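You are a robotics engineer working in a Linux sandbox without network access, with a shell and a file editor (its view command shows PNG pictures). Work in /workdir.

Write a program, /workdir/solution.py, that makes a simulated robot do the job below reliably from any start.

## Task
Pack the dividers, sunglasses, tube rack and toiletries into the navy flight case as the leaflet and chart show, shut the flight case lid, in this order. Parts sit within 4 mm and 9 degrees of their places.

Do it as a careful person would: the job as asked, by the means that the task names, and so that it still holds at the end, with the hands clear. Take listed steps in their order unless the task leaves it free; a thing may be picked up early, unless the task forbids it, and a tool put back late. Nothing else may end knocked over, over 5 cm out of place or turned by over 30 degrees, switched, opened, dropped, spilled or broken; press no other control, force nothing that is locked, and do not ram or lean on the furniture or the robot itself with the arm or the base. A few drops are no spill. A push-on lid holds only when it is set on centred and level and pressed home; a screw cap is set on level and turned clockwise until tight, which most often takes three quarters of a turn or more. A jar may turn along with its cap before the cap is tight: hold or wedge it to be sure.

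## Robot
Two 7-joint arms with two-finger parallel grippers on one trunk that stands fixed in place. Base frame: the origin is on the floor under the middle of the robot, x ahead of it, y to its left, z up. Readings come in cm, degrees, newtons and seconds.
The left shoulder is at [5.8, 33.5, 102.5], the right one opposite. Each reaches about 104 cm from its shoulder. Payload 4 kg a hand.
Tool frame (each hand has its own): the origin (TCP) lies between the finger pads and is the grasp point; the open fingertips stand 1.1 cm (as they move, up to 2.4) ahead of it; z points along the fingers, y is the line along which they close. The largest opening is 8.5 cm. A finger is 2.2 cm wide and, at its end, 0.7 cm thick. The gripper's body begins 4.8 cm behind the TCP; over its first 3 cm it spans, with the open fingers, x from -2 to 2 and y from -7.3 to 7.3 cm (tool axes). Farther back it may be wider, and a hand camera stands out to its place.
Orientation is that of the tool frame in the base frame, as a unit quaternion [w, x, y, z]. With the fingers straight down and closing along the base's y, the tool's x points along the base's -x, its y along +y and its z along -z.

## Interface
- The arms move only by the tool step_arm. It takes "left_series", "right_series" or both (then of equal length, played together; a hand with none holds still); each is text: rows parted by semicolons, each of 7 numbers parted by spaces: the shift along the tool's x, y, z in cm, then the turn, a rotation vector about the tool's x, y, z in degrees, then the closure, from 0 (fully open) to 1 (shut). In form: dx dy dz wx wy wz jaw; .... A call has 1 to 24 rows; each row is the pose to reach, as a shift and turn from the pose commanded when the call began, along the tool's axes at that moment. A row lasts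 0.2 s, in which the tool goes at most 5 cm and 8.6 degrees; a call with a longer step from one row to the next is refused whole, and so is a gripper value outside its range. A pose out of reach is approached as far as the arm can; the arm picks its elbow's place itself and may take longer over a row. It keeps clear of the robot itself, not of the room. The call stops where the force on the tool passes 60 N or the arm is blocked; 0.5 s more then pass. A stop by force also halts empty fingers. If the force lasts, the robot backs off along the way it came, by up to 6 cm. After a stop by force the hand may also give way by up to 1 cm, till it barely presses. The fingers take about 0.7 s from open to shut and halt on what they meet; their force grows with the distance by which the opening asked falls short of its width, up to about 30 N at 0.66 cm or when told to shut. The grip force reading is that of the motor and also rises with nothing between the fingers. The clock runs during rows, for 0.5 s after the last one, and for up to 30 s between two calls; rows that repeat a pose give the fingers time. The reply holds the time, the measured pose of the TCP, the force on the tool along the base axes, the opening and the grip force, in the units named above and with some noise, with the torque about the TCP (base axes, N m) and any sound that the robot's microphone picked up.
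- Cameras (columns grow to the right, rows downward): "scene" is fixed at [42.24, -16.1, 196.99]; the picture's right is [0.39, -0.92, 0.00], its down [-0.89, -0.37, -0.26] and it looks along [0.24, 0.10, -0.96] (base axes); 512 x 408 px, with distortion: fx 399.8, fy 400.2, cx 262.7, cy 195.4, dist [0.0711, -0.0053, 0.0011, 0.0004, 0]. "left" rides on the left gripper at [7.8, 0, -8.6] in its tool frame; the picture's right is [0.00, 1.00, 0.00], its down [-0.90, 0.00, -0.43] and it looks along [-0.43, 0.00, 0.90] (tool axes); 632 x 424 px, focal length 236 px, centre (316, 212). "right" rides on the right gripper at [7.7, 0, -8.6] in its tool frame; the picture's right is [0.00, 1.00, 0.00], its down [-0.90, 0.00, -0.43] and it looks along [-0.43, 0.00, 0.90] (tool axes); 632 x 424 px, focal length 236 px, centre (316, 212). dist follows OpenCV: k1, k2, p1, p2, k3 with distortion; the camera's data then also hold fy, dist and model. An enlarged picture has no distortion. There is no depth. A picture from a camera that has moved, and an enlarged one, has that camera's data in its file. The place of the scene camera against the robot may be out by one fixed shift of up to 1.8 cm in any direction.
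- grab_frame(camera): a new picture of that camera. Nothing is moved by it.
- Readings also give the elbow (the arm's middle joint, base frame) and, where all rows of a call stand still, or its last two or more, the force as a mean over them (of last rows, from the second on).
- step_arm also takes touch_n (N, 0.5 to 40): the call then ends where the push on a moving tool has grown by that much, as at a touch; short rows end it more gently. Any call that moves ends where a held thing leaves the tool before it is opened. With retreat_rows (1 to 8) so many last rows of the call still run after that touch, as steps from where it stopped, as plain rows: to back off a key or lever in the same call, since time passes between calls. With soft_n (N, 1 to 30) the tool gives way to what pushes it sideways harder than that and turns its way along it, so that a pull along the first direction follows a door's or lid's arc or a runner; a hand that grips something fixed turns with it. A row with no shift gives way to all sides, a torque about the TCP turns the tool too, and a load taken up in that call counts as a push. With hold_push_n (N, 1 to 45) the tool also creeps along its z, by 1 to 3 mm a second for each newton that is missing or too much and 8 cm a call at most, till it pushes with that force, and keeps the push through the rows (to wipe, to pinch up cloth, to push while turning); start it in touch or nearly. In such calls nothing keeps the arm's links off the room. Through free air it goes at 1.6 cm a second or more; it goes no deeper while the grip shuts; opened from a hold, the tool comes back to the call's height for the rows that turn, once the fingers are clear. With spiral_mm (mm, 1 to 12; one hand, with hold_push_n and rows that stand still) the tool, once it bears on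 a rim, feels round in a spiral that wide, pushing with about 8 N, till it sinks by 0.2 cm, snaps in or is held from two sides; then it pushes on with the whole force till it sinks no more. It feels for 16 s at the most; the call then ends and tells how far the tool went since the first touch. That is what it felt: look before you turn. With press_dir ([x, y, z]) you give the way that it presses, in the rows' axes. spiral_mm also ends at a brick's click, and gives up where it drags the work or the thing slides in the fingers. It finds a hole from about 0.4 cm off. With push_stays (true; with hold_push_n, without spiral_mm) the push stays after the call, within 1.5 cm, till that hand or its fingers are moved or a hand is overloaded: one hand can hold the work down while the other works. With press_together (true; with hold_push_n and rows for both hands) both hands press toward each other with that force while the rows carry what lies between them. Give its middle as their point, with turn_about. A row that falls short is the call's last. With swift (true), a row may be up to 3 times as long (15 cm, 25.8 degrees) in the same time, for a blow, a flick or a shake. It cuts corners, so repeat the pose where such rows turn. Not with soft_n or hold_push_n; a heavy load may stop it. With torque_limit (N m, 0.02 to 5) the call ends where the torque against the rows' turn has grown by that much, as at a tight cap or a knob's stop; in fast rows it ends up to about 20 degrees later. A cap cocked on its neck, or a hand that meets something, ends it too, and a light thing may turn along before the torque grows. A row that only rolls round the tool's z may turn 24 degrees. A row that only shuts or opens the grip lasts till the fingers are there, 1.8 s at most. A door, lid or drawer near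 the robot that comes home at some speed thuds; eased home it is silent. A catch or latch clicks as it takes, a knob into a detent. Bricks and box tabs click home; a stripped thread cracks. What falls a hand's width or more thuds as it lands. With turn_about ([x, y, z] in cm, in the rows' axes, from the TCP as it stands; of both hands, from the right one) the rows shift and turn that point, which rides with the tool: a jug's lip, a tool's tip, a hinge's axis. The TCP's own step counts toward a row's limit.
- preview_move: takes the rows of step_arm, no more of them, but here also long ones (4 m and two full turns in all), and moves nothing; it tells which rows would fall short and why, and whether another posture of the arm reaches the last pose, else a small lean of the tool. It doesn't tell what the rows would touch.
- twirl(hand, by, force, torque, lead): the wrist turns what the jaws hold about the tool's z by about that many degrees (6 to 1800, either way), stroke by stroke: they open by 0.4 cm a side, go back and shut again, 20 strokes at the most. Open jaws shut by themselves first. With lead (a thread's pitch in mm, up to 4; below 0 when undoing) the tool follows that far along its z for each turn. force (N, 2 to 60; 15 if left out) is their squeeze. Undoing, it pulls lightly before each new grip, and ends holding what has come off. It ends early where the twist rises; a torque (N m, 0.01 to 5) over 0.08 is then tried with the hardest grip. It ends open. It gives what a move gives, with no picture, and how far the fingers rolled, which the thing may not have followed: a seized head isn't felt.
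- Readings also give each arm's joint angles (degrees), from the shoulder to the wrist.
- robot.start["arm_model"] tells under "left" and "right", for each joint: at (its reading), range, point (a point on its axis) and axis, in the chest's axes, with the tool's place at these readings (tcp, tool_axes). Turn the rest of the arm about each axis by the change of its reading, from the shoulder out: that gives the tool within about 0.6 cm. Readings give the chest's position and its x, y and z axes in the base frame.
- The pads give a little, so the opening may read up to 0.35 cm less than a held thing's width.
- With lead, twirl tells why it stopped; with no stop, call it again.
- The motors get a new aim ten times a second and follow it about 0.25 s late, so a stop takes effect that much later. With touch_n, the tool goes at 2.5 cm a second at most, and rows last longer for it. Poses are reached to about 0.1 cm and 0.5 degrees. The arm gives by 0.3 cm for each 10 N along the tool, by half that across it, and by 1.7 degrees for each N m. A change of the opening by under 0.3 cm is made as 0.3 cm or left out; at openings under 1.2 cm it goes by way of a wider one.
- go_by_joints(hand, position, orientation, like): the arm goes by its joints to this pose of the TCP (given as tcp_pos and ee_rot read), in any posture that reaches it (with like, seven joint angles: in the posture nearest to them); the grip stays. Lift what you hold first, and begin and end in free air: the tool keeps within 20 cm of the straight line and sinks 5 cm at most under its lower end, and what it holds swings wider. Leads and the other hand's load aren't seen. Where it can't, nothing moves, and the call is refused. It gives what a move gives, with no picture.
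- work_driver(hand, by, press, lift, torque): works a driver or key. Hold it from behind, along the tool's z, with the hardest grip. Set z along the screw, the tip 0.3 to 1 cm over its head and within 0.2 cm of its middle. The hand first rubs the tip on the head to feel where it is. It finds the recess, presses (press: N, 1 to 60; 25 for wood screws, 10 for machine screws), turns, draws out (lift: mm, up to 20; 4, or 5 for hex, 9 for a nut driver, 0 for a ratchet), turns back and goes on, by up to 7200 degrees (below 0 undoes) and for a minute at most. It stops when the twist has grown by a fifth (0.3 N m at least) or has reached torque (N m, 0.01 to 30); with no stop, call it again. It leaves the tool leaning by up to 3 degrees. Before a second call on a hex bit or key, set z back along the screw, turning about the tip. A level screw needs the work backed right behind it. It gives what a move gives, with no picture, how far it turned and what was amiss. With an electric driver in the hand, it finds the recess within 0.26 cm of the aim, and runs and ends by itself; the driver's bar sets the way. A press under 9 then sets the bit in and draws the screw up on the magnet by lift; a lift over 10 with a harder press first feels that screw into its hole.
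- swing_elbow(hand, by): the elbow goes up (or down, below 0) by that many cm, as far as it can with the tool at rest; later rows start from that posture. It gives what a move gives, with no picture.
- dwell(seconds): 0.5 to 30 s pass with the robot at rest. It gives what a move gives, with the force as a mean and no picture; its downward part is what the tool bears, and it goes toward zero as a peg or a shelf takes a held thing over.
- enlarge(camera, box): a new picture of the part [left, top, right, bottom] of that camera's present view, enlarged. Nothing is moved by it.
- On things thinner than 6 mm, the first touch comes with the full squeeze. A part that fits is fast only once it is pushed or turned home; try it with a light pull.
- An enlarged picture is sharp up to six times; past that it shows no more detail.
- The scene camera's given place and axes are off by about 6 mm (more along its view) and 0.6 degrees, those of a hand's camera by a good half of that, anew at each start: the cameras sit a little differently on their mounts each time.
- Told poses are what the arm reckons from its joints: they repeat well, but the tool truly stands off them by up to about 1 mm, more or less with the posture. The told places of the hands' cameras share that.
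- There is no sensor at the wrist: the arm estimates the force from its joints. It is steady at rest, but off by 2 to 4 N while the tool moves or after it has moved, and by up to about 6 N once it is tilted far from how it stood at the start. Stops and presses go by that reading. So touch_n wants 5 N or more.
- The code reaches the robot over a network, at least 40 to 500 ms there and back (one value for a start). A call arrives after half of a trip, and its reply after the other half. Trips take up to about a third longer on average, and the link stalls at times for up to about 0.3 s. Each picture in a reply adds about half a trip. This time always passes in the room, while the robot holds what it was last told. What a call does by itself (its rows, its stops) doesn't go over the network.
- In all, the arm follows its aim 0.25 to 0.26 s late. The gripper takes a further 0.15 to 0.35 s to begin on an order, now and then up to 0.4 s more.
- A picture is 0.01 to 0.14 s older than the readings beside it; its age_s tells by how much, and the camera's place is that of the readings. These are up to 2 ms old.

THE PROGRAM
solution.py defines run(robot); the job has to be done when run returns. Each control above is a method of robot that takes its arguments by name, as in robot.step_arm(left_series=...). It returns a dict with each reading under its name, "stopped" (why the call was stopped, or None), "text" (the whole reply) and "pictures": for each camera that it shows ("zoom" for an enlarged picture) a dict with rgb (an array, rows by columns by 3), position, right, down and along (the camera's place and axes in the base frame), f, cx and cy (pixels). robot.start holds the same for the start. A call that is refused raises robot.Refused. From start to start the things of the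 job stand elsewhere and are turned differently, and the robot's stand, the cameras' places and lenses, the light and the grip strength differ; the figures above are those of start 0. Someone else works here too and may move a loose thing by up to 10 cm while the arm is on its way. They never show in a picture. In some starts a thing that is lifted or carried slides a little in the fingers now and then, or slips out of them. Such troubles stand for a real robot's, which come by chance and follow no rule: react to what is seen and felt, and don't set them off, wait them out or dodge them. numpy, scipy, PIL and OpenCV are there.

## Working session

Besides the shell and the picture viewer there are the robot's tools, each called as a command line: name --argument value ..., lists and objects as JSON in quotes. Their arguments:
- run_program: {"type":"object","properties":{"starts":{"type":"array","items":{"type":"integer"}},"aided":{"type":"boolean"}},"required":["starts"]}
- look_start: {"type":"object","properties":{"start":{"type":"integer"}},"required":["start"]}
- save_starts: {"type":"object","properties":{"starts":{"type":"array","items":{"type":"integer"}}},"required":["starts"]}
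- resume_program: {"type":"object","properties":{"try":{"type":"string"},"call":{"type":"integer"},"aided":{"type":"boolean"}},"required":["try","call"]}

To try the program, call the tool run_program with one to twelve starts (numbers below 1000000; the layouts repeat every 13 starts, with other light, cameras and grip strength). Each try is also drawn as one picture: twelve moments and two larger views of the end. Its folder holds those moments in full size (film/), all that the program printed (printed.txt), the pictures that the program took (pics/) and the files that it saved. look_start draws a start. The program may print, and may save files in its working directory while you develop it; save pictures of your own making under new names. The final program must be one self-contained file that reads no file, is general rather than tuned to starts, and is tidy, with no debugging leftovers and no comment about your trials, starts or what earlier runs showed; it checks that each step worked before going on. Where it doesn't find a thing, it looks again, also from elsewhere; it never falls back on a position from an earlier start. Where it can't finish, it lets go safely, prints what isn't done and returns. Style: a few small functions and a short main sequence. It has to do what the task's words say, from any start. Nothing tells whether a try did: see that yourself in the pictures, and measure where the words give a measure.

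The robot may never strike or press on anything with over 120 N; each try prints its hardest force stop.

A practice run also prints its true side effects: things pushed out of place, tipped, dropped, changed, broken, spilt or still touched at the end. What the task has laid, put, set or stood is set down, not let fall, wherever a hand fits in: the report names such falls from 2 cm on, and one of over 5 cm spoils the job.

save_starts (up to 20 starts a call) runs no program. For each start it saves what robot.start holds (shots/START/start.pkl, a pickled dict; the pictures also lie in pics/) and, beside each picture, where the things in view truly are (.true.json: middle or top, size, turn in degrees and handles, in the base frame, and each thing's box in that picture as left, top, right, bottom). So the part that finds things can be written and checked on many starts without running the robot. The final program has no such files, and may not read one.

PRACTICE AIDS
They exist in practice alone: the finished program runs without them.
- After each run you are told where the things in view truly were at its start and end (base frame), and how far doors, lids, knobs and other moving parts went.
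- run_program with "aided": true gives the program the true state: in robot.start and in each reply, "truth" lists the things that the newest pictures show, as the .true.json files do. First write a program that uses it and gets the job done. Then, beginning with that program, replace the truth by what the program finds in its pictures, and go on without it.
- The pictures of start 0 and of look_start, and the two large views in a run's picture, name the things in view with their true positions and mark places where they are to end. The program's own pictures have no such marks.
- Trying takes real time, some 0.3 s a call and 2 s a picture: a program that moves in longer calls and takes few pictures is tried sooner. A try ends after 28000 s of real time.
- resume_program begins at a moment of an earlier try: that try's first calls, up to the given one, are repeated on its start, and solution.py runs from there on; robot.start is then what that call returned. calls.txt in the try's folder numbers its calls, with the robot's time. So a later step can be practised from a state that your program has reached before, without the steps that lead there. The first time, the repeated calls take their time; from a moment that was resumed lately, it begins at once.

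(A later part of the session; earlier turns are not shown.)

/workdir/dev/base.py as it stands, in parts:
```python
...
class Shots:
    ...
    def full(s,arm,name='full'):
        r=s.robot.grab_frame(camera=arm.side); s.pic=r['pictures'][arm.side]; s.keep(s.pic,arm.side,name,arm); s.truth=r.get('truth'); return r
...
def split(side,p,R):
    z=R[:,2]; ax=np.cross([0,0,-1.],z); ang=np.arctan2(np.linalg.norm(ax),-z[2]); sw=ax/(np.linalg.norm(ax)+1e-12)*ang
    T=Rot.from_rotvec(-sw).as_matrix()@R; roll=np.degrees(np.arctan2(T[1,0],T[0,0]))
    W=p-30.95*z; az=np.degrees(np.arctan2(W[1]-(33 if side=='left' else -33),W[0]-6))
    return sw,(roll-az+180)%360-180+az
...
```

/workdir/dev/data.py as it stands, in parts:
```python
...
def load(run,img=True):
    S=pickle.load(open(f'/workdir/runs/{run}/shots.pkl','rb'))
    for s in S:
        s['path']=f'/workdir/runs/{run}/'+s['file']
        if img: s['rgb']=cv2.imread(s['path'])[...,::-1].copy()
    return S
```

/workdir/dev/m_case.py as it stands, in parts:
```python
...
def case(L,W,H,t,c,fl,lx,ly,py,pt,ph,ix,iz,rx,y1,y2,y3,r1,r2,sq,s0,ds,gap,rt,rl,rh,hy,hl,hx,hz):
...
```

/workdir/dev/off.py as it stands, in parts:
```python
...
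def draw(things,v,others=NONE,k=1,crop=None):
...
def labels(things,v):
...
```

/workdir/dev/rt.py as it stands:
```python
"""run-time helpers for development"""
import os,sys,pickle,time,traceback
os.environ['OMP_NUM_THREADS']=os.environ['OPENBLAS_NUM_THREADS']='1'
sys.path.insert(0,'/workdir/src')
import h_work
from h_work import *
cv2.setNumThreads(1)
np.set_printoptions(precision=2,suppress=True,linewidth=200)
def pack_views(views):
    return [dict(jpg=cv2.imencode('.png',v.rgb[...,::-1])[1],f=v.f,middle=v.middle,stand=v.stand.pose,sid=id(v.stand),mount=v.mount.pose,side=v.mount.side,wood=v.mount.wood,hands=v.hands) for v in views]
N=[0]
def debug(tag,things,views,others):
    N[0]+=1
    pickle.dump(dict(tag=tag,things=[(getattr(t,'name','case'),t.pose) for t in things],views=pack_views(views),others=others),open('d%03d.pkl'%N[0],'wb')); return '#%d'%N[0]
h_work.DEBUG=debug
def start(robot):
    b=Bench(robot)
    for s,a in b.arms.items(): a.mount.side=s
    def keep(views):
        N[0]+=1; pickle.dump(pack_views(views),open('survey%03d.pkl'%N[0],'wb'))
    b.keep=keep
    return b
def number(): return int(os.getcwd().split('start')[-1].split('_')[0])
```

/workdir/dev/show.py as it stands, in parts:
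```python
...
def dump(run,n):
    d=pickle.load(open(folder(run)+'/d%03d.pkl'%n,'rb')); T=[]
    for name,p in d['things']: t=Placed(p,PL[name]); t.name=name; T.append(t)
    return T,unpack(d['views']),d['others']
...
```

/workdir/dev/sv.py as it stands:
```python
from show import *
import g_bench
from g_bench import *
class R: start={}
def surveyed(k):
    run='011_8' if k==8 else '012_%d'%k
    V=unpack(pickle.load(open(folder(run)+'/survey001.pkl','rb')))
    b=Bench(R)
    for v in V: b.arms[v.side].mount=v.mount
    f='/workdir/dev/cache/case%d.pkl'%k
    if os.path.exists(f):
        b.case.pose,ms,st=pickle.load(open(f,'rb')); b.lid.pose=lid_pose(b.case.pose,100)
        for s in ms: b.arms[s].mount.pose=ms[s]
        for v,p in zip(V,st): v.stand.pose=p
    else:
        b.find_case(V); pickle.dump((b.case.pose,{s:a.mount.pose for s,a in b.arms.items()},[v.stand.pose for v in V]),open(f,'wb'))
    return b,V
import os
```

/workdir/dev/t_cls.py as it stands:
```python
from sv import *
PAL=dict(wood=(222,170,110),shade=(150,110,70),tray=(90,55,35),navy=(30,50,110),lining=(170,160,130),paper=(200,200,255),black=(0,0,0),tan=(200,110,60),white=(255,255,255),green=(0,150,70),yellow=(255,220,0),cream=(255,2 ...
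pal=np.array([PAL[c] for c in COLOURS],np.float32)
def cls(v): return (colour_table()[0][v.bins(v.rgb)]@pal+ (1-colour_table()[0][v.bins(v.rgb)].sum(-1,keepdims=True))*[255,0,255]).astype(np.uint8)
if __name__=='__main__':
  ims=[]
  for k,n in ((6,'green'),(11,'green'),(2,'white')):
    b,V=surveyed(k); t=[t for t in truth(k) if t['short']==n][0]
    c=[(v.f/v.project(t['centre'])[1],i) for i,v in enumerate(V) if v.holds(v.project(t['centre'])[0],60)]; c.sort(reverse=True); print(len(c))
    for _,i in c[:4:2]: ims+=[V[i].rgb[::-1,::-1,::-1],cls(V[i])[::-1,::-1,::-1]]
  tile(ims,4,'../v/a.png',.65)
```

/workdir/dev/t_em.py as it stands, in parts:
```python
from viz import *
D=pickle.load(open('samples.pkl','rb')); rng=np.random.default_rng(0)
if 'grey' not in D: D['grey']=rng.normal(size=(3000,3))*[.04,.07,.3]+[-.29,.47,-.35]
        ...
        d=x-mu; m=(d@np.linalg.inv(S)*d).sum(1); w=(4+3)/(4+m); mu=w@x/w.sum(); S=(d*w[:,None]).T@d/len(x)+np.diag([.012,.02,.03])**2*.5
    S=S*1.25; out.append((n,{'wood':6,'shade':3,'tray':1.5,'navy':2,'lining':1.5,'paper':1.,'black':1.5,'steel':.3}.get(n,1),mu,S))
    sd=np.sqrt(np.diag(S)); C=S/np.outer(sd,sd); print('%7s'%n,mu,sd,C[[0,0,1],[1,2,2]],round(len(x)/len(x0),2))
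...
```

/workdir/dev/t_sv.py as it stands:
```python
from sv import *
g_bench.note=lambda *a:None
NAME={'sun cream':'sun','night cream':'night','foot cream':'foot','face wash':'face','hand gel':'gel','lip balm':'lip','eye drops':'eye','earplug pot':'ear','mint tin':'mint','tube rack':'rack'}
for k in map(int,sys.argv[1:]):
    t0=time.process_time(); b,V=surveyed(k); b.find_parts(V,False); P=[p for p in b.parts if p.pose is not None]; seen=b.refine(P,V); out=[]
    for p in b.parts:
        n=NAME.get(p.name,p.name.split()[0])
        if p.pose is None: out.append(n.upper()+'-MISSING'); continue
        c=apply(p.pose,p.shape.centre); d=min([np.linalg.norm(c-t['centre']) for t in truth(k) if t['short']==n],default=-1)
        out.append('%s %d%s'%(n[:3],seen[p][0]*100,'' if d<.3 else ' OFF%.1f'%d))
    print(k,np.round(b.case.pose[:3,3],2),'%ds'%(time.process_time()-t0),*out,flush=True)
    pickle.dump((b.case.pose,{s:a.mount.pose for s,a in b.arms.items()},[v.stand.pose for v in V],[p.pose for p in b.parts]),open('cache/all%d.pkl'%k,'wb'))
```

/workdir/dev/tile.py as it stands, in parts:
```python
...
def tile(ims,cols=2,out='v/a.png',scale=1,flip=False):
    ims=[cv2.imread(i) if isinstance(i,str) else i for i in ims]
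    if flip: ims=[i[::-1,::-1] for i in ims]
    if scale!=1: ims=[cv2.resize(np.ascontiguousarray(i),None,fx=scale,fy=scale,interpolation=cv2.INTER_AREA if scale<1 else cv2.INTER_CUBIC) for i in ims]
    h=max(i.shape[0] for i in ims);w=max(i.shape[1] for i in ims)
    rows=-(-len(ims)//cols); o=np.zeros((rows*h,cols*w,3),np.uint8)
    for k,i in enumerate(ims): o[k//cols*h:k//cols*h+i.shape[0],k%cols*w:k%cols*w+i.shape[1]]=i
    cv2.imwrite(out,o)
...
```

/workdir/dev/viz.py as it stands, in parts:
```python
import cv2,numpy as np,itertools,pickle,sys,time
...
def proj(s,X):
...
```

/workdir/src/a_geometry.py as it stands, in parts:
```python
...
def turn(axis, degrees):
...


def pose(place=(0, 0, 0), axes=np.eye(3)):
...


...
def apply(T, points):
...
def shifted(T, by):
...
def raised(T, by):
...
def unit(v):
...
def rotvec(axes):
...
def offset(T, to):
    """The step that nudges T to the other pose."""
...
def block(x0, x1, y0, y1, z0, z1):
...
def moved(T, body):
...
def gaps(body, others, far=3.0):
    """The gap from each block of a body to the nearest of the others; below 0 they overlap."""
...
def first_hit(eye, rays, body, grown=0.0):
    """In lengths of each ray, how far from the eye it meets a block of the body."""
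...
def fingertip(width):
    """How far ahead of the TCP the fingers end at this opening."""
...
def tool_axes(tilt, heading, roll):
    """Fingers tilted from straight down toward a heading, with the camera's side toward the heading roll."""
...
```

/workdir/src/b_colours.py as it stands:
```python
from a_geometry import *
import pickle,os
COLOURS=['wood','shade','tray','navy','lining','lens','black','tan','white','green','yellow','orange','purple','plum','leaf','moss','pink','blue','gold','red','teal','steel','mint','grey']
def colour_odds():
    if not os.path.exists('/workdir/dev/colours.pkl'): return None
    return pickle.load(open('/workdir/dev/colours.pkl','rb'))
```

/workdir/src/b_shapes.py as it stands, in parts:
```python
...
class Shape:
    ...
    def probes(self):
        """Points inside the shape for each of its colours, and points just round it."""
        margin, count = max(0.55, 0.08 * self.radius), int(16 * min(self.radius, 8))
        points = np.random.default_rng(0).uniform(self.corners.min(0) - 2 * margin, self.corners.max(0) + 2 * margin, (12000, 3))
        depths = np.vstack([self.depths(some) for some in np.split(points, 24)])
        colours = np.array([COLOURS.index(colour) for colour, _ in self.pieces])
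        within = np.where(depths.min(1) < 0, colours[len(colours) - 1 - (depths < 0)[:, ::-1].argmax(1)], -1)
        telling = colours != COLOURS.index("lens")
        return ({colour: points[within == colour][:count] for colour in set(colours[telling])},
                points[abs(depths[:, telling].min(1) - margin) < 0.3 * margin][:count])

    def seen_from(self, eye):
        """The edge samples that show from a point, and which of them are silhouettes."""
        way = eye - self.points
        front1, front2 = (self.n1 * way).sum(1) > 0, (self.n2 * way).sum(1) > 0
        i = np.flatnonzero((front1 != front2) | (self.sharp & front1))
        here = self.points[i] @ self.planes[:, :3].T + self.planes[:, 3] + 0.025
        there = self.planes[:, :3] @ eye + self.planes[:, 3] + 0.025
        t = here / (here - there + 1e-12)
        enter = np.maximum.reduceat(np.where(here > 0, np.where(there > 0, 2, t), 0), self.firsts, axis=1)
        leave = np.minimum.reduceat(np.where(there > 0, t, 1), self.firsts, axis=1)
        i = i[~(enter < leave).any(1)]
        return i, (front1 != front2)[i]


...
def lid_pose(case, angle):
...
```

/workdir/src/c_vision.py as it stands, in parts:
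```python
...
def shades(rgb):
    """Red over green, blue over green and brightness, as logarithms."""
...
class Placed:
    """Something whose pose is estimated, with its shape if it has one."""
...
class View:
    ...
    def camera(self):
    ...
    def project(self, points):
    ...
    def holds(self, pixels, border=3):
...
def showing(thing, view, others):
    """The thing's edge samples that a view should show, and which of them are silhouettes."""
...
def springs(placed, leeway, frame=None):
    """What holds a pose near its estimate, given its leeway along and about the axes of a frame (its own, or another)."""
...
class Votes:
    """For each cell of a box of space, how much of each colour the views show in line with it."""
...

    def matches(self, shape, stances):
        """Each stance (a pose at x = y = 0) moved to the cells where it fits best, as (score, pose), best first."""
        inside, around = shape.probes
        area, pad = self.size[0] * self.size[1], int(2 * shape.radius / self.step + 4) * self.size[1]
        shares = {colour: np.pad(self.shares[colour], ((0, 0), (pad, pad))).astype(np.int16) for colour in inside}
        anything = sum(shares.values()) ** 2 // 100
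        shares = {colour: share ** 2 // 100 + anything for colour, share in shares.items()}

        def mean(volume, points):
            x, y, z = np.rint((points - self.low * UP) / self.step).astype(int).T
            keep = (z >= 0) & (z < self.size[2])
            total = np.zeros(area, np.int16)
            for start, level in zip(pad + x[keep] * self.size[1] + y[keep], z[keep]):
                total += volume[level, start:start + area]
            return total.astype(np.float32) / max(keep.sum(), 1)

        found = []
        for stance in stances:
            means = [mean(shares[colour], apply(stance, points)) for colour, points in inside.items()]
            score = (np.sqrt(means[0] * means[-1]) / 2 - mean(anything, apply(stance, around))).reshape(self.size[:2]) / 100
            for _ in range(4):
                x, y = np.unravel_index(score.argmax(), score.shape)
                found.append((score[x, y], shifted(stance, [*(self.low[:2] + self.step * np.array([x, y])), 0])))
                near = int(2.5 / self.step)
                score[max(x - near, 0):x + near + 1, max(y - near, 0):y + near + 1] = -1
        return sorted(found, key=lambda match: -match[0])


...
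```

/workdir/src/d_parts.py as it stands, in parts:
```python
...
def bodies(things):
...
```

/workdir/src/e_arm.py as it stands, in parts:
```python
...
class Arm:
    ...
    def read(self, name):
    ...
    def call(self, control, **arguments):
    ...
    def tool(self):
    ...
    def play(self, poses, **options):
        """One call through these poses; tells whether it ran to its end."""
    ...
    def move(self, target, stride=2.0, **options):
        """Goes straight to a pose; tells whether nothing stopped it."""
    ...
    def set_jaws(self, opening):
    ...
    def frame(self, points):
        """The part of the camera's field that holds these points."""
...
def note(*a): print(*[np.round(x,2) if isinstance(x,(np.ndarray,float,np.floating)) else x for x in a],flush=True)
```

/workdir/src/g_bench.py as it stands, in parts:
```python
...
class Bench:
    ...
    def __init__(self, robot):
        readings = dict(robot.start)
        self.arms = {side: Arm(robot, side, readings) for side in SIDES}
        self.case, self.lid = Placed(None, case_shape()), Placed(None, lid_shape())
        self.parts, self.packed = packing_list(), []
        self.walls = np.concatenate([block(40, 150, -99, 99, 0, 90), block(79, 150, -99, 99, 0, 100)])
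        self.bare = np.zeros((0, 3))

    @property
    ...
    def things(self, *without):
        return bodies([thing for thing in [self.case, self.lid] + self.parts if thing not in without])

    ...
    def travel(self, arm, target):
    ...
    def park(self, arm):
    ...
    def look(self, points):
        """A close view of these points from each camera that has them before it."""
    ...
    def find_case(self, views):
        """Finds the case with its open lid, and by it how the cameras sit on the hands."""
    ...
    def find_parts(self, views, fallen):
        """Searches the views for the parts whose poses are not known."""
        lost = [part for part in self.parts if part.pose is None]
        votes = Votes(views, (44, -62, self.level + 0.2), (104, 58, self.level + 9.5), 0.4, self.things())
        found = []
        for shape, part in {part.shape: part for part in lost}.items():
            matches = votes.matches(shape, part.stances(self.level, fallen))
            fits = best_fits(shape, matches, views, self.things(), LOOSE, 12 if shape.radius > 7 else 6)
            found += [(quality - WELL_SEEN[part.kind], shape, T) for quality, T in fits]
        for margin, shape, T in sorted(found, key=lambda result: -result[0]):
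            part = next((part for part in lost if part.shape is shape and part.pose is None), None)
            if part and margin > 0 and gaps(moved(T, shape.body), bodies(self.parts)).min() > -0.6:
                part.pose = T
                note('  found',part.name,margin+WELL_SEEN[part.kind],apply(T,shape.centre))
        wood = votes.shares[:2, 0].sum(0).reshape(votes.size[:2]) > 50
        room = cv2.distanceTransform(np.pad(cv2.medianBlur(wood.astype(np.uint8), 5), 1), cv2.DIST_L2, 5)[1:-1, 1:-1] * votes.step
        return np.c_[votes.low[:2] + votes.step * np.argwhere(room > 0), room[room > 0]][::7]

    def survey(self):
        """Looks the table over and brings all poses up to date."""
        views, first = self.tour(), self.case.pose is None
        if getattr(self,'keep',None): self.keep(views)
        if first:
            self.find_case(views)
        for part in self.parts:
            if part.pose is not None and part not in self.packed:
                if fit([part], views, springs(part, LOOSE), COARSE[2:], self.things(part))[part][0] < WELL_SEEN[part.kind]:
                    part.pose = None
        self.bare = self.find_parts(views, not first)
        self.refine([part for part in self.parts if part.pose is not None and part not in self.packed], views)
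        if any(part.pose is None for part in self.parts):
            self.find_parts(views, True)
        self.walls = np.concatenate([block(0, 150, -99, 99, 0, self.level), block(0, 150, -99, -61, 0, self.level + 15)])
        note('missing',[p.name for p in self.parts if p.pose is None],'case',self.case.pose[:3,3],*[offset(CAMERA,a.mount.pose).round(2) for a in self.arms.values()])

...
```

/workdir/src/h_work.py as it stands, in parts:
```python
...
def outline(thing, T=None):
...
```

```bash
cd /workdir; export OMP_NUM_THREADS=1 OPENBLAS_NUM_THREADS=1; python - <<'E'
s=open('src/b_shapes.py').read()
old=s[s.index("        margin, count = max(0.55"):s.index("    def seen_from")]
new='''        margin, count = np.clip(0.11 * self.radius, 0.55, 1.6), int(min(22 * self.radius, 150))
        points = np.random.default_rng(0).uniform(self.corners.min(0) - 2 * margin, self.corners.max(0) + 2 * margin, (24000, 3))
        depths = np.vstack([self.depths(some) for some in np.split(points, 48)])
        colours = np.array([COLOURS.index(colour) for colour, _ in self.pieces])
        lens = colours == COLOURS.index("lens")
        last = (depths < 0.1 * lens)[:, ::-1].argmax(1)
        within = np.where(depths.min(1) < 0, colours[::-1][last], -1)
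        return ({colour: points[within == colour][:count] for colour in set(colours[~lens])},
                points[abs(depths.min(1) - margin) < 0.3 * margin][:count])

'''
s=s.replace(old,new); open('src/b_shapes.py','w').write(s)
s=open('src/g_bench.py').read().replace("12 if shape.radius > 7 else 6","16 if shape.radius > 7 else 8")
open('src/g_bench.py','w').write(s)
E
cd dev; rm cache/case*; python t_sv.py 0 1 2 3 4 5 6 > /tmp/a1 2>&1 & python t_sv.py 7 8 9 10 11 12 > /tmp/a2 2>&1; wait; cat /tmp/a1 /tmp/a2
```

```text
0 [68.04  4.99 73.83] 27s div 67 div 63 div 60 whi 68 gre 65 yel 68 rac 79 sun 58 nig 67 foo 57 OFF0.3 fac 63 gel 64 per 62 lip 75 eye 78 plu 51 ear 82 min 47
1 [68.08 14.92 73.83] 27s div 67 div 61 div 62 whi 64 gre 58 yel 63 rac 77 sun 59 nig 62 foo 63 OFF0.3 fac 49 OFF0.3 gel 62 per 62 lip 70 eye 73 plu 39 ear 81 min 44
2 [73.06 15.   73.88] 27s div 60 div 59 div 60 whi 62 gre 63 yel 67 rac 80 sun 62 nig 75 foo 67 fac 57 gel 75 per 73 lip 79 eye 74 plu 52 ear 73 min 47
3 [67.99  0.   73.92] 25s div 65 div 60 div 59 whi 61 gre 63 yel 60 RACK-MISSING sun 50 nig 77 foo 60 fac 51 gel 62 per 63 lip 79 eye 68 plu 48 ear 78 min 45
4 [68.    9.96 73.87] 27s div 76 div 59 div 51 whi 62 gre 63 yel 70 rac 79 sun 53 nig 70 foo 56 fac 56 gel 67 per 65 lip 74 eye 81 PLUG-MISSING ear 75 min 45
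5 [68.06  4.91 73.99] 26s div 71 div 66 div 63 whi 68 gre 64 yel 73 rac 85 sun 64 nig 74 foo 65 fac 57 gel 76 per 75 lip 85 eye 84 plu 43 ear 69 min 48
6 [67.98  4.96 74.  ] 26s div 75 div 68 div 56 whi 67 gre 68 yel 69 rac 87 sun 65 nig 76 foo 77 fac 64 gel 74 per 68 lip 79 eye 87 plu 44 ear 91 min 49
7 [68.09  4.96 73.87] 26s div 70 div 66 div 64 whi 65 gre 65 yel 64 rac 81 sun 68 nig 67 foo 61 fac 60 gel 76 per 62 lip 77 eye 78 plu 53 ear 79 min 47
8 [68.11 -0.05 73.87] 21s div 73 div 66 div 65 whi 71 gre 69 yel 73 rac 79 sun 51 nig 64 foo 63 fac 55 gel 62 per 63 lip 79 eye 66 plu 47 ear 75 min 44
9 [68.05  5.   73.86] 26s div 63 div 56 div 52 whi 63 gre 61 yel 66 rac 75 sun 49 nig 72 foo 59 fac 47 gel 69 per 61 lip 65 eye 70 plu 46 ear 70 min 42
10 [68.01  0.03 73.85] 27s div 71 div 66 div 66 whi 69 gre 69 yel 71 rac 82 sun 56 nig 71 foo 74 fac 62 gel 75 per 71 lip 56 eye 72 plu 53 ear 81 min 46
11 [68.05  9.96 73.89] 27s div 58 div 54 div 48 whi 62 gre 59 yel 64 rac 78 sun 62 nig 72 foo 58 fac 54 gel 69 per 62 lip 76 eye 74 plu 47 ear 83 min 44
12 [67.98 -5.02 73.89] 26s div 62 div 59 div 57 whi 57 gre 62 yel 59 rac 82 sun 65 nig 73 foo 75 fac 66 gel 65 per 66 lip 76 eye 72 plu 56 ear 75 min 43
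```

```bash
cd /workdir/dev; export OMP_NUM_THREADS=1 OPENBLAS_NUM_THREADS=1; cat >> sv.py <<'E'
def solved(k):
    b,V=surveyed(k); b.case.pose,ms,st,P=pickle.load(open('/workdir/dev/cache/all%d.pkl'%k,'rb')); b.lid.pose=lid_pose(b.case.pose,100)
    for s in ms: b.arms[s].mount.pose=ms[s]
    for v,p in zip(V,st): v.stand.pose=p
    for p,T in zip(b.parts,P): p.pose=T
    return b,V
E
cat > t_lab.py <<'E'
from sv import *
import collections
D=collections.defaultdict(list); rng=np.random.default_rng(0)
for k in map(int,sys.argv[2:]):
    b,V=solved(k); P=[p for p in b.parts if p.pose is not None]
    for v in V:
        lab,own=labels(P+[b.case,b.lid],v); sh=shades(v.rgb)-v.mount.wood
        for c in ('grey','lens','steel'):
            m=cv2.erode((lab==COLOURS.index(c)).astype(np.uint8),np.ones((5,5)))>0; x=sh[m]; D[c].append(x[rng.permutation(len(x))[:200]])
pickle.dump({n:np.vstack(x) for n,x in D.items()},open(sys.argv[1],'wb'))
E
python t_lab.py /tmp/s1.pkl 0 1 2 3 5 6 & python t_lab.py /tmp/s2.pkl 7 8 9 10 11 12; wait; python - <<'E'
import pickle,numpy as np
D=pickle.load(open('samples.pkl','rb')); a,b=[pickle.load(open('/tmp/s%d.pkl'%i,'rb')) for i in (1,2)]
for n in a: D[n]=np.vstack([a[n],b[n]])
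pickle.dump(D,open('samples2.pkl','wb'))
E
sed -i "s/samples.pkl/samples2.pkl/; s/out.append((n,/out.append(({'paper':'white','cream':'white'}.get(n,n),/; s/'steel':.3}/'steel':.3,'lens':.3}/" t_em.py; python t_em.py | grep -E "grey|lens|steel|white|cream|paper|black|navy|lining"; cat > t_pl.py <<'E'
from sv import *
ims=[]
for k in (1,2,5,9,10):
    b,V=solved(k); p=b.parts[15]; c=apply(p.pose,p.shape.centre)
    L=sorted([(v.project(c)[1]/v.f,i) for i,v in enumerate(V) if v.holds(v.project(c)[0],50) and len(showing(p,v,b.things(p))[0])>150])
    ims.append(np.vstack([draw([],V[L[0][1]]) [:0,:280] if 0 else draw([p],V[i],crop=280) for _,i in L[:2]]))
cv2.imwrite('../v/b.png',np.hstack(ims))
E
python t_pl.py
```

```text
  black [ 0.01  0.04 -1.22] [0.11 0.15 0.35] [-0.45 -0.21 -0.18] 0.77
  paper [-0.2   0.3   0.48] [0.03 0.03 0.18] [-0.45 -0.3   0.37] 0.9
   navy [-0.37  0.58 -0.77] [0.06 0.06 0.22] [-0.85 -0.17  0.22] 0.8
 lining [-0.14  0.16  0.07] [0.02 0.03 0.27] [-0.39 -0.47  0.41] 1.0
  white [-0.18  0.28  0.31] [0.04 0.05 0.3 ] [-0.8  -0.74  0.74] 0.91
  cream [-0.18  0.25  0.32] [0.04 0.04 0.34] [-0.81 -0.8   0.78] 1.0
  steel [ 0.02 -0.02 -0.41] [0.05 0.08 0.14] [-0.87 -0.61  0.65] 1.0
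   grey [-0.21  0.36 -0.08] [0.05 0.05 0.32] [-0.87 -0.77  0.73] 1.0
   lens [-0.04  0.16 -1.37] [0.16 0.23 0.46] [-0.81 -0.33  0.12] 1.0
```

View /workdir/v/b.png

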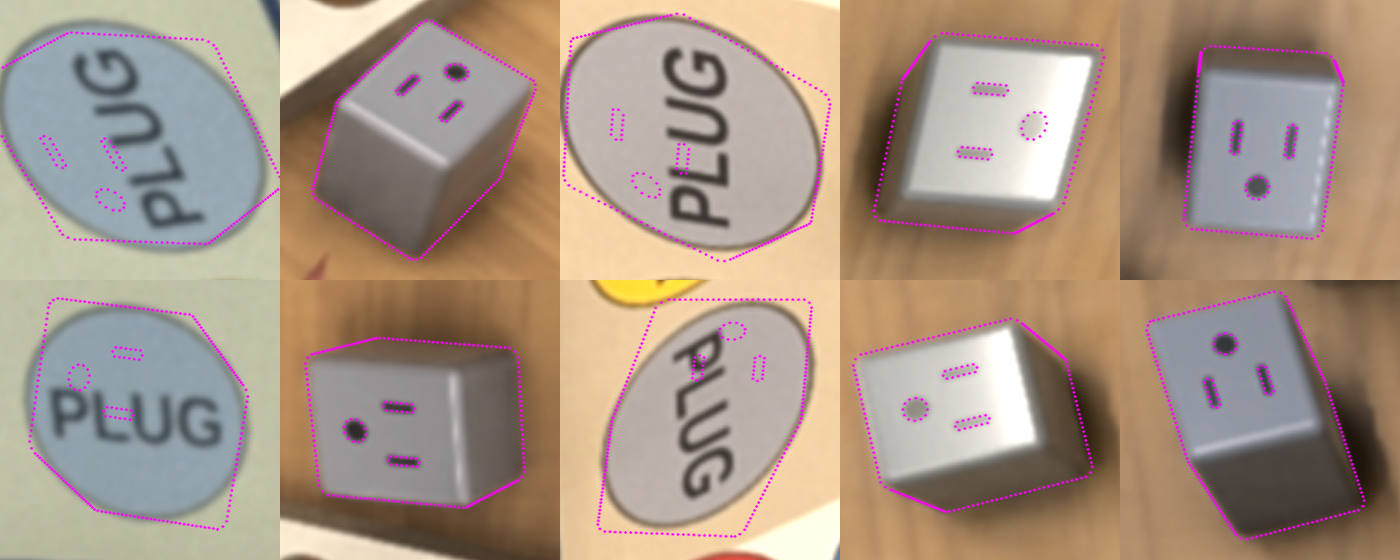

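```bash
cd /workdir/dev; export OMP_NUM_THREADS=1 OPENBLAS_NUM_THREADS=1; cat > t_bd.py <<'E'
from sv import *
import t_cls
t_cls.PAL['lens']=(20,20,20)
pal=np.array([t_cls.PAL[c] for c in COLOURS],np.float32)
ims=[]
for k in (1,3,5,8,10,12):
    b,V=solved(k); votes=Votes(V,(40,-66,b.level+.2),(116,66,b.level+.5),.4,np.concatenate([b.case.body,b.lid.body]))
    s=votes.shares[:,0].T/100.; im=(s@pal+(1-s.sum(1,keepdims=True))*[90,0,90]).reshape(*votes.size[:2],3)[::-1,::-1,::-1].astype(np.uint8)
    ims.append(cv2.resize(im,None,fx=1.6,fy=1.6))
tile(ims,3,'../v/a.png')
E
sed -i "s/^pal=/PAL['lens']=(20,20,20); pal=/" t_cls.py; python t_bd.py
```

```text
(no output)
```

View /workdir/v/a.png

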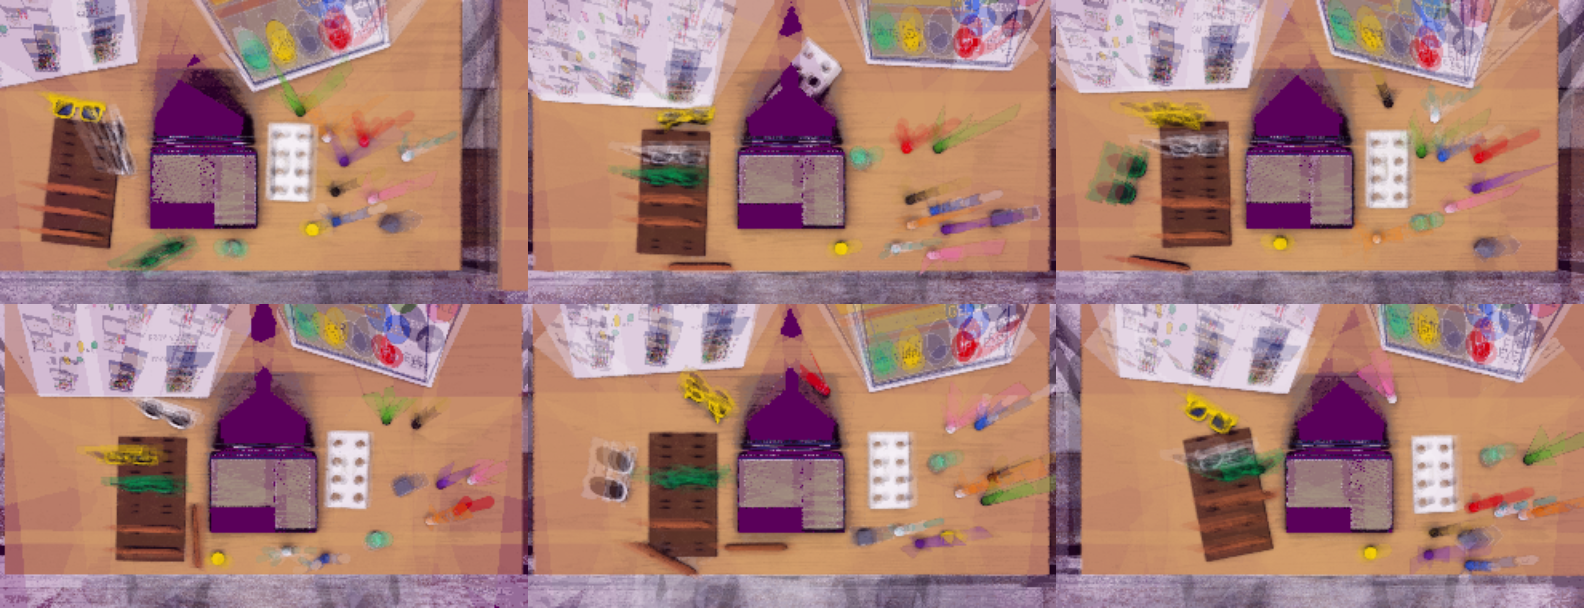

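```bash
cd /workdir/dev; export OMP_NUM_THREADS=1 OPENBLAS_NUM_THREADS=1; python - <<'E'
s=open('/workdir/src/c_vision.py').read()
s=s.replace('''    def matches(self, shape, stances):''','''    def floor(self, *colours):
        """Which cells of the lowest layer mostly show these colours."""
        return np.uint8(self.shares[[COLOURS.index(colour) for colour in colours], 0].sum(0).reshape(self.size[:2]) > 45)

    def places(self, cells):
        return self.low[:2] + self.step * np.reshape(cells, (-1, 2))

    def matches(self, shape, stances):''')
s+='''

def find_boards(votes):
    """The leaflet and the chart, as blocks that lean back from the long white edges at their feet."""
    white, table = votes.floor("white"), votes.floor("wood", "shade")
    edge = cv2.dilate(white & ~np.roll(white, 1, 0) & np.roll(table, 3, 0), np.ones((2, 1)), anchor=(0, 0))
    boards = [NOTHING]
    for _ in range(2):
        lines = cv2.HoughLinesP(edge, 1.5, np.radians(0.5), 40, minLineLength=22 / votes.step, maxLineGap=16 / votes.step)
        if lines is None:
            break
        ends = max(lines.reshape(-1, 2, 2), key=lambda ends: cv2.line(0 * edge, *ends.tolist(), 1, 2).ravel() @ edge.ravel().astype(int))
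        cv2.line(edge, *ends.tolist(), 0, 25)
        right, left = sorted(votes.places(ends[:, ::-1]), key=lambda end: end[1])
        dx, dy = (left - right) / 2
        foot = pose([*(right + left) / 2, votes.low[2]], turn("z", -np.degrees(np.arctan2(dx, dy))) @ turn("y", 15))
        boards.append(moved(foot, block(0, 25, -np.hypot(dx, dy) - 1, np.hypot(dx, dy) + 1, 0, 35)))
    return np.concatenate(boards)


def find_tray(votes):
    """The low brown tray, as a block."""
    brown = cv2.morphologyEx(votes.floor("tray"), cv2.MORPH_OPEN, np.ones((7, 7)))
    patches = cv2.findContours(cv2.morphologyEx(brown, cv2.MORPH_CLOSE, np.ones((35, 35))), cv2.RETR_EXTERNAL, cv2.CHAIN_APPROX_NONE)[0]
    if not patches:
        return NOTHING
    (x, y), sides, yaw = cv2.minAreaRect(np.float32(votes.places(max(patches, key=cv2.contourArea)[..., ::-1])))
    a, b = np.array(sides) / 2 + 0.3
    return moved(pose((x, y, votes.low[2]), turn("z", yaw)), block(-a, a, -b, b, -1, 0.45))
'''
open('/workdir/src/c_vision.py','w').write(s)
E
cat > t_bd.py <<'E'
from sv import *
import t_cls
pal=np.array([t_cls.PAL[c] for c in COLOURS],np.float32)
ims=[]
for k in range(13):
    b,V=solved(k); votes=Votes(V,(44,-66,b.level+.2),(112,66,b.level+.5),.4,np.concatenate([b.case.body,b.lid.body]))
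    s=votes.shares[:,0].T/100.; im=(s@pal+(1-s.sum(1,keepdims=True))*[90,0,90]).reshape(*votes.size[:2],3)[...,::-1].astype(np.uint8).copy()
    B=find_boards(votes); T=find_tray(votes)
    px=lambda P:np.int32(((P[:,:2]-votes.low[:2])/.4)[:,::-1].round())
    for x in B: cv2.polylines(im,[px(np.array([[-1,-1,-1],[-1,1,-1],[-1,1,1],[-1,-1,1]])*x[4]@x[:3]+x[3])],True,(0,0,255))
    for x in T: cv2.polylines(im,[px(np.array([[-1,-1,1],[-1,1,1],[1,1,1],[1,-1,1]])*x[4]@x[:3]+x[3])],True,(255,0,0))
    ims.append(cv2.resize(im[::-1,::-1],None,fx=1.2,fy=1.2))
    if k in(3,8):
      for x in B:
        foot=x[3]-x[4,0]*x[0]-x[4,2]*x[2]; back=unit(x[0]*[1,1,0]); res=[]
        for lean in range(5,60,5):
            P=np.array([foot+u*x[1]+h*(np.cos(np.radians(lean))*UP+np.sin(np.radians(lean))*back) for u in np.arange(-14,14,.3) for h in np.arange(1,12,.3)])
            C=[]
            for v in V:
                q,z=v.project(P); ok=v.holds(q)&(first_hit(v.camera[:3,3],P-v.camera[:3,3],np.concatenate([b.lid.body,v.hands]),.5)>1); c=np.full((len(P),3),np.nan); c[ok]=shades(v.rgb[tuple(q[ok].astype(int).T[::-1])])-v.mount.wood; C.append(c)
            C=np.array(C); m=(~np.isnan(C[...,0])).sum(0)>1; res.append((np.nanstd(C[:,m],0).mean(),lean))
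        print(k,foot,min(res))
tile(ims,4,'../v/a.png')
E
python t_bd.py 2>&1 | tail
```

```text
3 [ 99.   -37.2   74.12] (np.float64(0.03134981932254263), 30)
3 [89.8  47.8  74.12] (np.float64(0.03307678937614335), 25)
8 [92.4  34.6  74.07] (np.float64(0.02251091580115526), 30)
8 [102.   -16.6   74.07] (np.float64(0.020484279203582857), 30)
```

View /workdir/v/a.png

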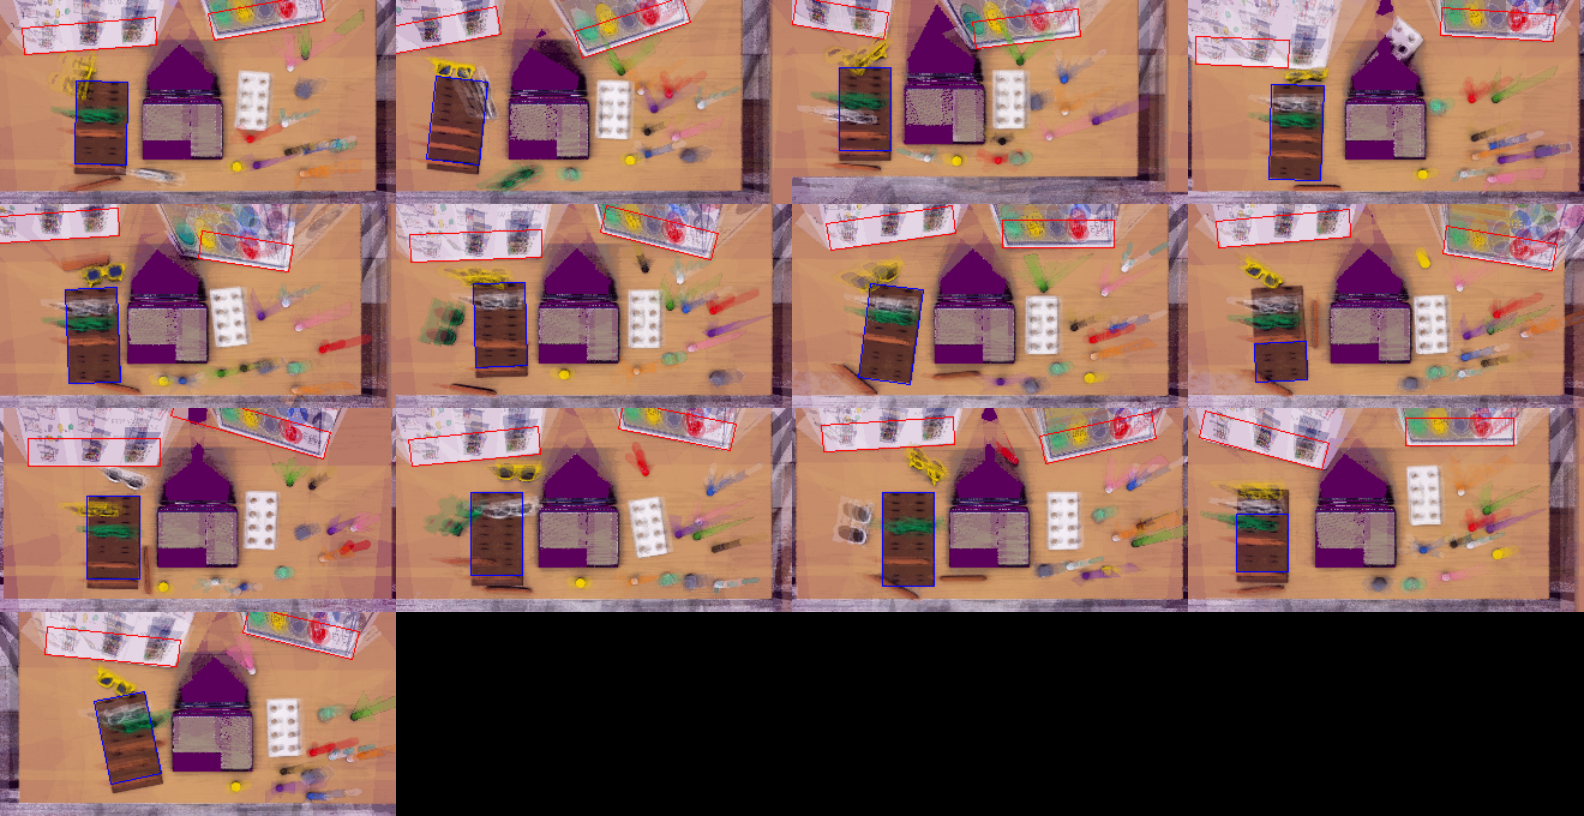

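```bash
cd /workdir/dev; export OMP_NUM_THREADS=1 OPENBLAS_NUM_THREADS=1; python - <<'E'
s=open('/workdir/src/c_vision.py').read()
old=s[s.index("def find_boards"):s.index("def find_tray")]
new='''def find_boards(votes):
    """The leaflet and the chart, as blocks that lean back from the long white edges at their feet."""
    white, pale = votes.floor("white"), cv2.dilate(votes.floor("white", "grey", "lining"), np.ones((4, 1)), anchor=(0, 0))
    edge = cv2.dilate(white & ~np.roll(white, 1, 0) & np.roll(votes.floor("wood", "shade"), 3, 0), np.ones((2, 1)), anchor=(0, 0))
    boards = [NOTHING]
    for _ in range(2):
        lines = cv2.HoughLinesP(edge, 1.5, np.radians(0.5), 40, minLineLength=22 / votes.step, maxLineGap=16 / votes.step)
        if lines is None:
            break
        ends = max(lines.reshape(-1, 2, 2).tolist(), key=lambda ends: np.sum(cv2.line(0 * edge, *ends, 1, 2) & edge))
        columns, rows = np.transpose(ends)
        line = np.polyfit(columns, rows, 1)
        across = np.arange(edge.shape[1])
        breaks = across[pale[np.clip(np.polyval(line, across), 0, len(edge) - 1).astype(int), across] == 0]
        columns = [breaks[breaks < min(columns)].max(initial=0), breaks[breaks > max(columns)].min(initial=across[-1])]
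        cells = np.c_[np.polyval(line, columns), columns]
        cv2.line(edge, *cells[:, ::-1].astype(int).tolist(), 0, 25)
        right, left = votes.places(cells)
        half = np.linalg.norm(left - right) / 2 + 1
        foot = pose([*(right + left) / 2, votes.low[2]], turn("z", -np.degrees(np.arctan(line[0]))) @ turn("y", 25))
        boards.append(moved(foot, block(0, 25, -half, half, 0, 35)))
    return np.concatenate(boards)


'''
s=s.replace(old,new); open('/workdir/src/c_vision.py','w').write(s)
s=open('/workdir/src/g_bench.py').read()
s=s.replace('''        self.bare = np.zeros((0, 3))
''','''        self.boards, self.bare = NOTHING, np.zeros((0, 3))
''').replace('''        return bodies([thing for thing in [self.case, self.lid] + self.parts if thing not in without])''','''        return np.concatenate([self.boards, bodies([thing for thing in [self.case, self.lid] + self.parts if thing not in without])])''')
old=s[s.index("        wood = votes.shares[:2, 0]"):s.index("    def survey")]
new='''
    def floor_votes(self, views):
        return Votes(views, (44, -66, self.level + 0.2), (112, 66, self.level + 0.5), 0.4, self.things())

    def map_table(self, views):
        """Notes what else the hands have to keep clear of, and where the table is bare."""
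        votes = self.floor_votes(views)
        self.walls = np.concatenate([block(0, 150, -99, 99, 0, self.level), block(0, 150, -99, -61, 0, self.level + 15), find_tray(votes)])
        room = cv2.distanceTransform(np.pad(cv2.medianBlur(votes.floor("wood", "shade"), 5), 1), cv2.DIST_L2, 5)[1:-1, 1:-1] * votes.step
        self.bare = np.c_[votes.places(np.argwhere(room > 0)), room[room > 0]][::7]

'''
s=s.replace(old,new)
s=s.replace("            self.find_case(views)\n","            self.find_case(views)\n            self.boards = find_boards(self.floor_votes(views))\n").replace("self.bare = self.find_parts(views, not first)","self.find_parts(views, not first)")
s=s.replace("        self.walls = np.concatenate([block(0, 150, -99, 99, 0, self.level), block(0, 150, -99, -61, 0, self.level + 15)])\n","        self.map_table(views)\n")
s=s.replace("gaps(moved(T, shape.body), bodies(self.parts)).min() > -0.6","gaps(moved(T, shape.body), self.things()).min() > -0.8")
open('/workdir/src/g_bench.py','w').write(s)
E
sed -i 's/b.find_parts(V,False);/b.boards=find_boards(b.floor_votes(V)); b.find_parts(V,False);/; s/seen=b.refine(P,V);/seen=b.refine(P,V); b.map_table(V);/; s/\[p.pose for p in b.parts\])/[p.pose for p in b.parts],b.boards,b.walls,b.bare)/; s/default=-1)/default=-1); d=9 if n=="plug" and c[0]>92 else d/' t_sv.py
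sed -i "s/b.case.pose,ms,st,P=pickle/b.case.pose,ms,st,P,b.boards,b.walls,b.bare=pickle/" sv.py
sed -i "s/('grey','lens','steel')/('grey',)/" t_lab.py
python t_sv.py 0 1 2 3 4 5 6 > /tmp/a1 2>&1 & python t_sv.py 7 8 9 10 11 12 > /tmp/a2 2>&1; wait; cat /tmp/a1 /tmp/a2 | grep -oE "^[0-9]+ |plu [0-9]+|[A-Z]+-MISSING|OFF[0-9.]+|min [0-9]+|Error.*" | tr '\n' ' '
python t_lab.py /tmp/s1.pkl 0 1 2 3 4 5 6 & python t_lab.py /tmp/s2.pkl 7 8 9 10 11 12; wait; python - <<'E'
import pickle,numpy as np
D=pickle.load(open('samples2.pkl','rb')); a,b=[pickle.load(open('/tmp/s%d.pkl'%i,'rb')) for i in (1,2)]
x=np.vstack([a['grey'],b['grey']]); D['grey']=x[x[:,1]>.25]; D['grey2']=x[x[:,1]<=.25]; print(len(D['grey']),len(D['grey2']))
pickle.dump(D,open('samples2.pkl','wb'))
E
sed -i "s/'cream':'white'}/'cream':'white','grey2':'grey'}/; s/'lens':.3}/'lens':.3,'grey2':.5}/" t_em.py; python t_em.py | grep -E "grey|tray|shade|steel"
```

```text
0  OFF0.3 plu 67 min 46 1  OFF0.3 OFF0.3 plu 54 min 44 2  plu 68 min 46 3  plu 65 min 46 4  plu 64 min 41 5  plu 62 min 48 6  plu 64 min 48 7  plu 67 min 46 8  plu 60 min 40 9  plu 59 min 40 10  plu 64 min 46 11  plu 62 min 44 12  plu 62 min 43 23530 3440
  shade [ 0.01  0.04 -0.26] [0.02 0.05 0.16] [-0.7   0.22 -0.26] 0.65
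   tray [ 0.    0.17 -0.7 ] [0.03 0.04 0.2 ] [-0.65 -0.06  0.08] 0.9
  steel [ 0.02 -0.02 -0.41] [0.05 0.08 0.14] [-0.87 -0.61  0.65] 1.0
   grey [-0.22  0.37 -0.07] [0.04 0.04 0.28] [-0.79 -0.74  0.68] 1.0
  grey2 [-0.08  0.2  -0.72] [0.03 0.04 0.19] [-0.45 -0.1   0.2 ] 1.0
```

```bash
cd /workdir; cat >> dev/rt.py <<'E'
def preload(b,k):
    b.case.pose,ms,st,P,b.boards,b.walls,b.bare=pickle.load(open('/workdir/dev/cache/all%d.pkl'%k,'rb')); b.lid.pose=lid_pose(b.case.pose,100)
    for p,T in zip(b.parts,P): p.pose=T
    run='011_start8' if k==8 else '012_start%d'%k
    for d in pickle.load(open('/workdir/runs/%s/survey001.pkl'%run,'rb')): b.arms[d['side']].mount.wood=d['wood']; b.arms[d['side']].mount.pose=ms[d['side']]
def extra(arm): return [l for l in arm.readings['text'].split('\n') if not l.startswith(('left','right','time','chest'))]+[{k:v for k,v in arm.readings.items() if 'ound' in k}]
E
cat > solution.py <<'E'
import sys; sys.path.insert(0,'/workdir/dev')
from rt import *
def run(robot):
    b=start(robot); k=number()%13; preload(b,k)
    b.park(b.arms['right']); arm=b.arms['left']; p=b.parts[5]; arm.set_jaws(0)
    note(p.pose[:3])
    yaw=np.degrees(np.arctan2(p.pose[1,0],p.pose[0,0])); R=tool_axes(24,yaw-90,yaw)
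    def at(xs,zs,h,w=0): return pose(apply(p.pose,(xs,0,zs))*[1,1,0]+[0,0,74+h],R)@pose(-fingertip(w)*UP)
    b.travel(arm,at(0,1.3,5))
    for xs,zs in ((0,3.7),(1.3,1.2),(0,0.6),(-1.5,1.2)):
        arm.move(at(xs,zs,4)); arm.move(at(xs,zs,0),.12,touch_n=5)
        note(xs,zs,'tip height',apply(arm.tool,fingertip(0)*UP)[2]-74,arm.read('wrist_force')); arm.move(at(xs,zs,4))
    arm.set_jaws(2.4); arm.move(at(0,3.6,4,.8)); arm.move(at(0,3.6,1.35,.8),.2,touch_n=5); note(offset(arm.tool,at(0,3.6,1.35,.8)))
    arm.set_jaws(0); note('width',arm.read('width'),arm.read('wrist_force')); arm.move(raised(arm.tool,4),.5); note('width',arm.read('width'),arm.readings['stopped'])
    arm.call('enlarge',camera='left',box=[160,100,476,312])
    arm.move(raised(arm.tool,-3.8),.5,touch_n=5); arm.set_jaws(2.4); arm.move(raised(arm.tool,6))
    def lid(angle): return pose(apply(lid_pose(b.case.pose,angle),(-11.0,0,.75)),tool_axes(np.interp(angle,[0,100],[50,38]),0,0))@pose((0.5-fingertip(4.3))*UP)
    arm.set_jaws(6.0); b.travel(arm,lid(100)@pose(-6*UP)); arm.move(lid(100),.5,touch_n=8); a=100
    def angle():
        V=b.look(outline(b.lid)); t=Placed(None,b.lid.shape); res=[]
        for x in np.arange(a+2,max(a-12,-1),-2):
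            t.pose=lid_pose(b.case.pose,x); q=fit([t],V,springs(t,[.05,.05,.05,.01,3,.01],b.case.pose@HINGE),(.5,.3,.2,.1),b.case.body)[t][0]; res.append((round(q,2),round(rotvec(t.pose[:3,:3])[1],1)))
        return max(res)
    for n in (55,50,45,40,35,30):
        arm.set_jaws(0)
        if arm.width<4: note('lost the tab'); break
        arm.play([lid(x) for x in np.linspace(a,n,20)[1:]]+[lid(n)]*2); a=n; b.lid.pose=lid_pose(b.case.pose,a)
        arm.set_jaws(6); arm.call('dwell',seconds=10); note(n,angle(),extra(arm))
    else:
        arm.set_jaws(0); arm.play([lid(x) for x in np.linspace(a,0,23)[1:]]+[lid(0)]*2); note(extra(arm)); arm.set_jaws(6)
    a=0; b.lid.pose=lid_pose(b.case.pose,0); arm.move(arm.tool@pose(-8*UP)); arm.set_jaws(0); note('down',angle())
    top=pose(apply(b.lid.pose,(-7,0,7)),tool_axes(0,0,0))@pose(-fingertip(0)*UP)
    b.travel(arm,raised(top,4))
    for f in (6,12,15):
        arm.move(raised(top,-2),.1,touch_n=f); note(f,offset(top,arm.tool)[:3],arm.read('wrist_force'),extra(arm))
    arm.move(raised(top,5)); note('pressed',angle())
    arm.move(shifted(arm.tool,(-5,15,5))); b.arms['right'].call('enlarge',camera='right',box=b.arms['right'].frame(outline(b.case)).tolist())
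E
```

```text
(no output)
```

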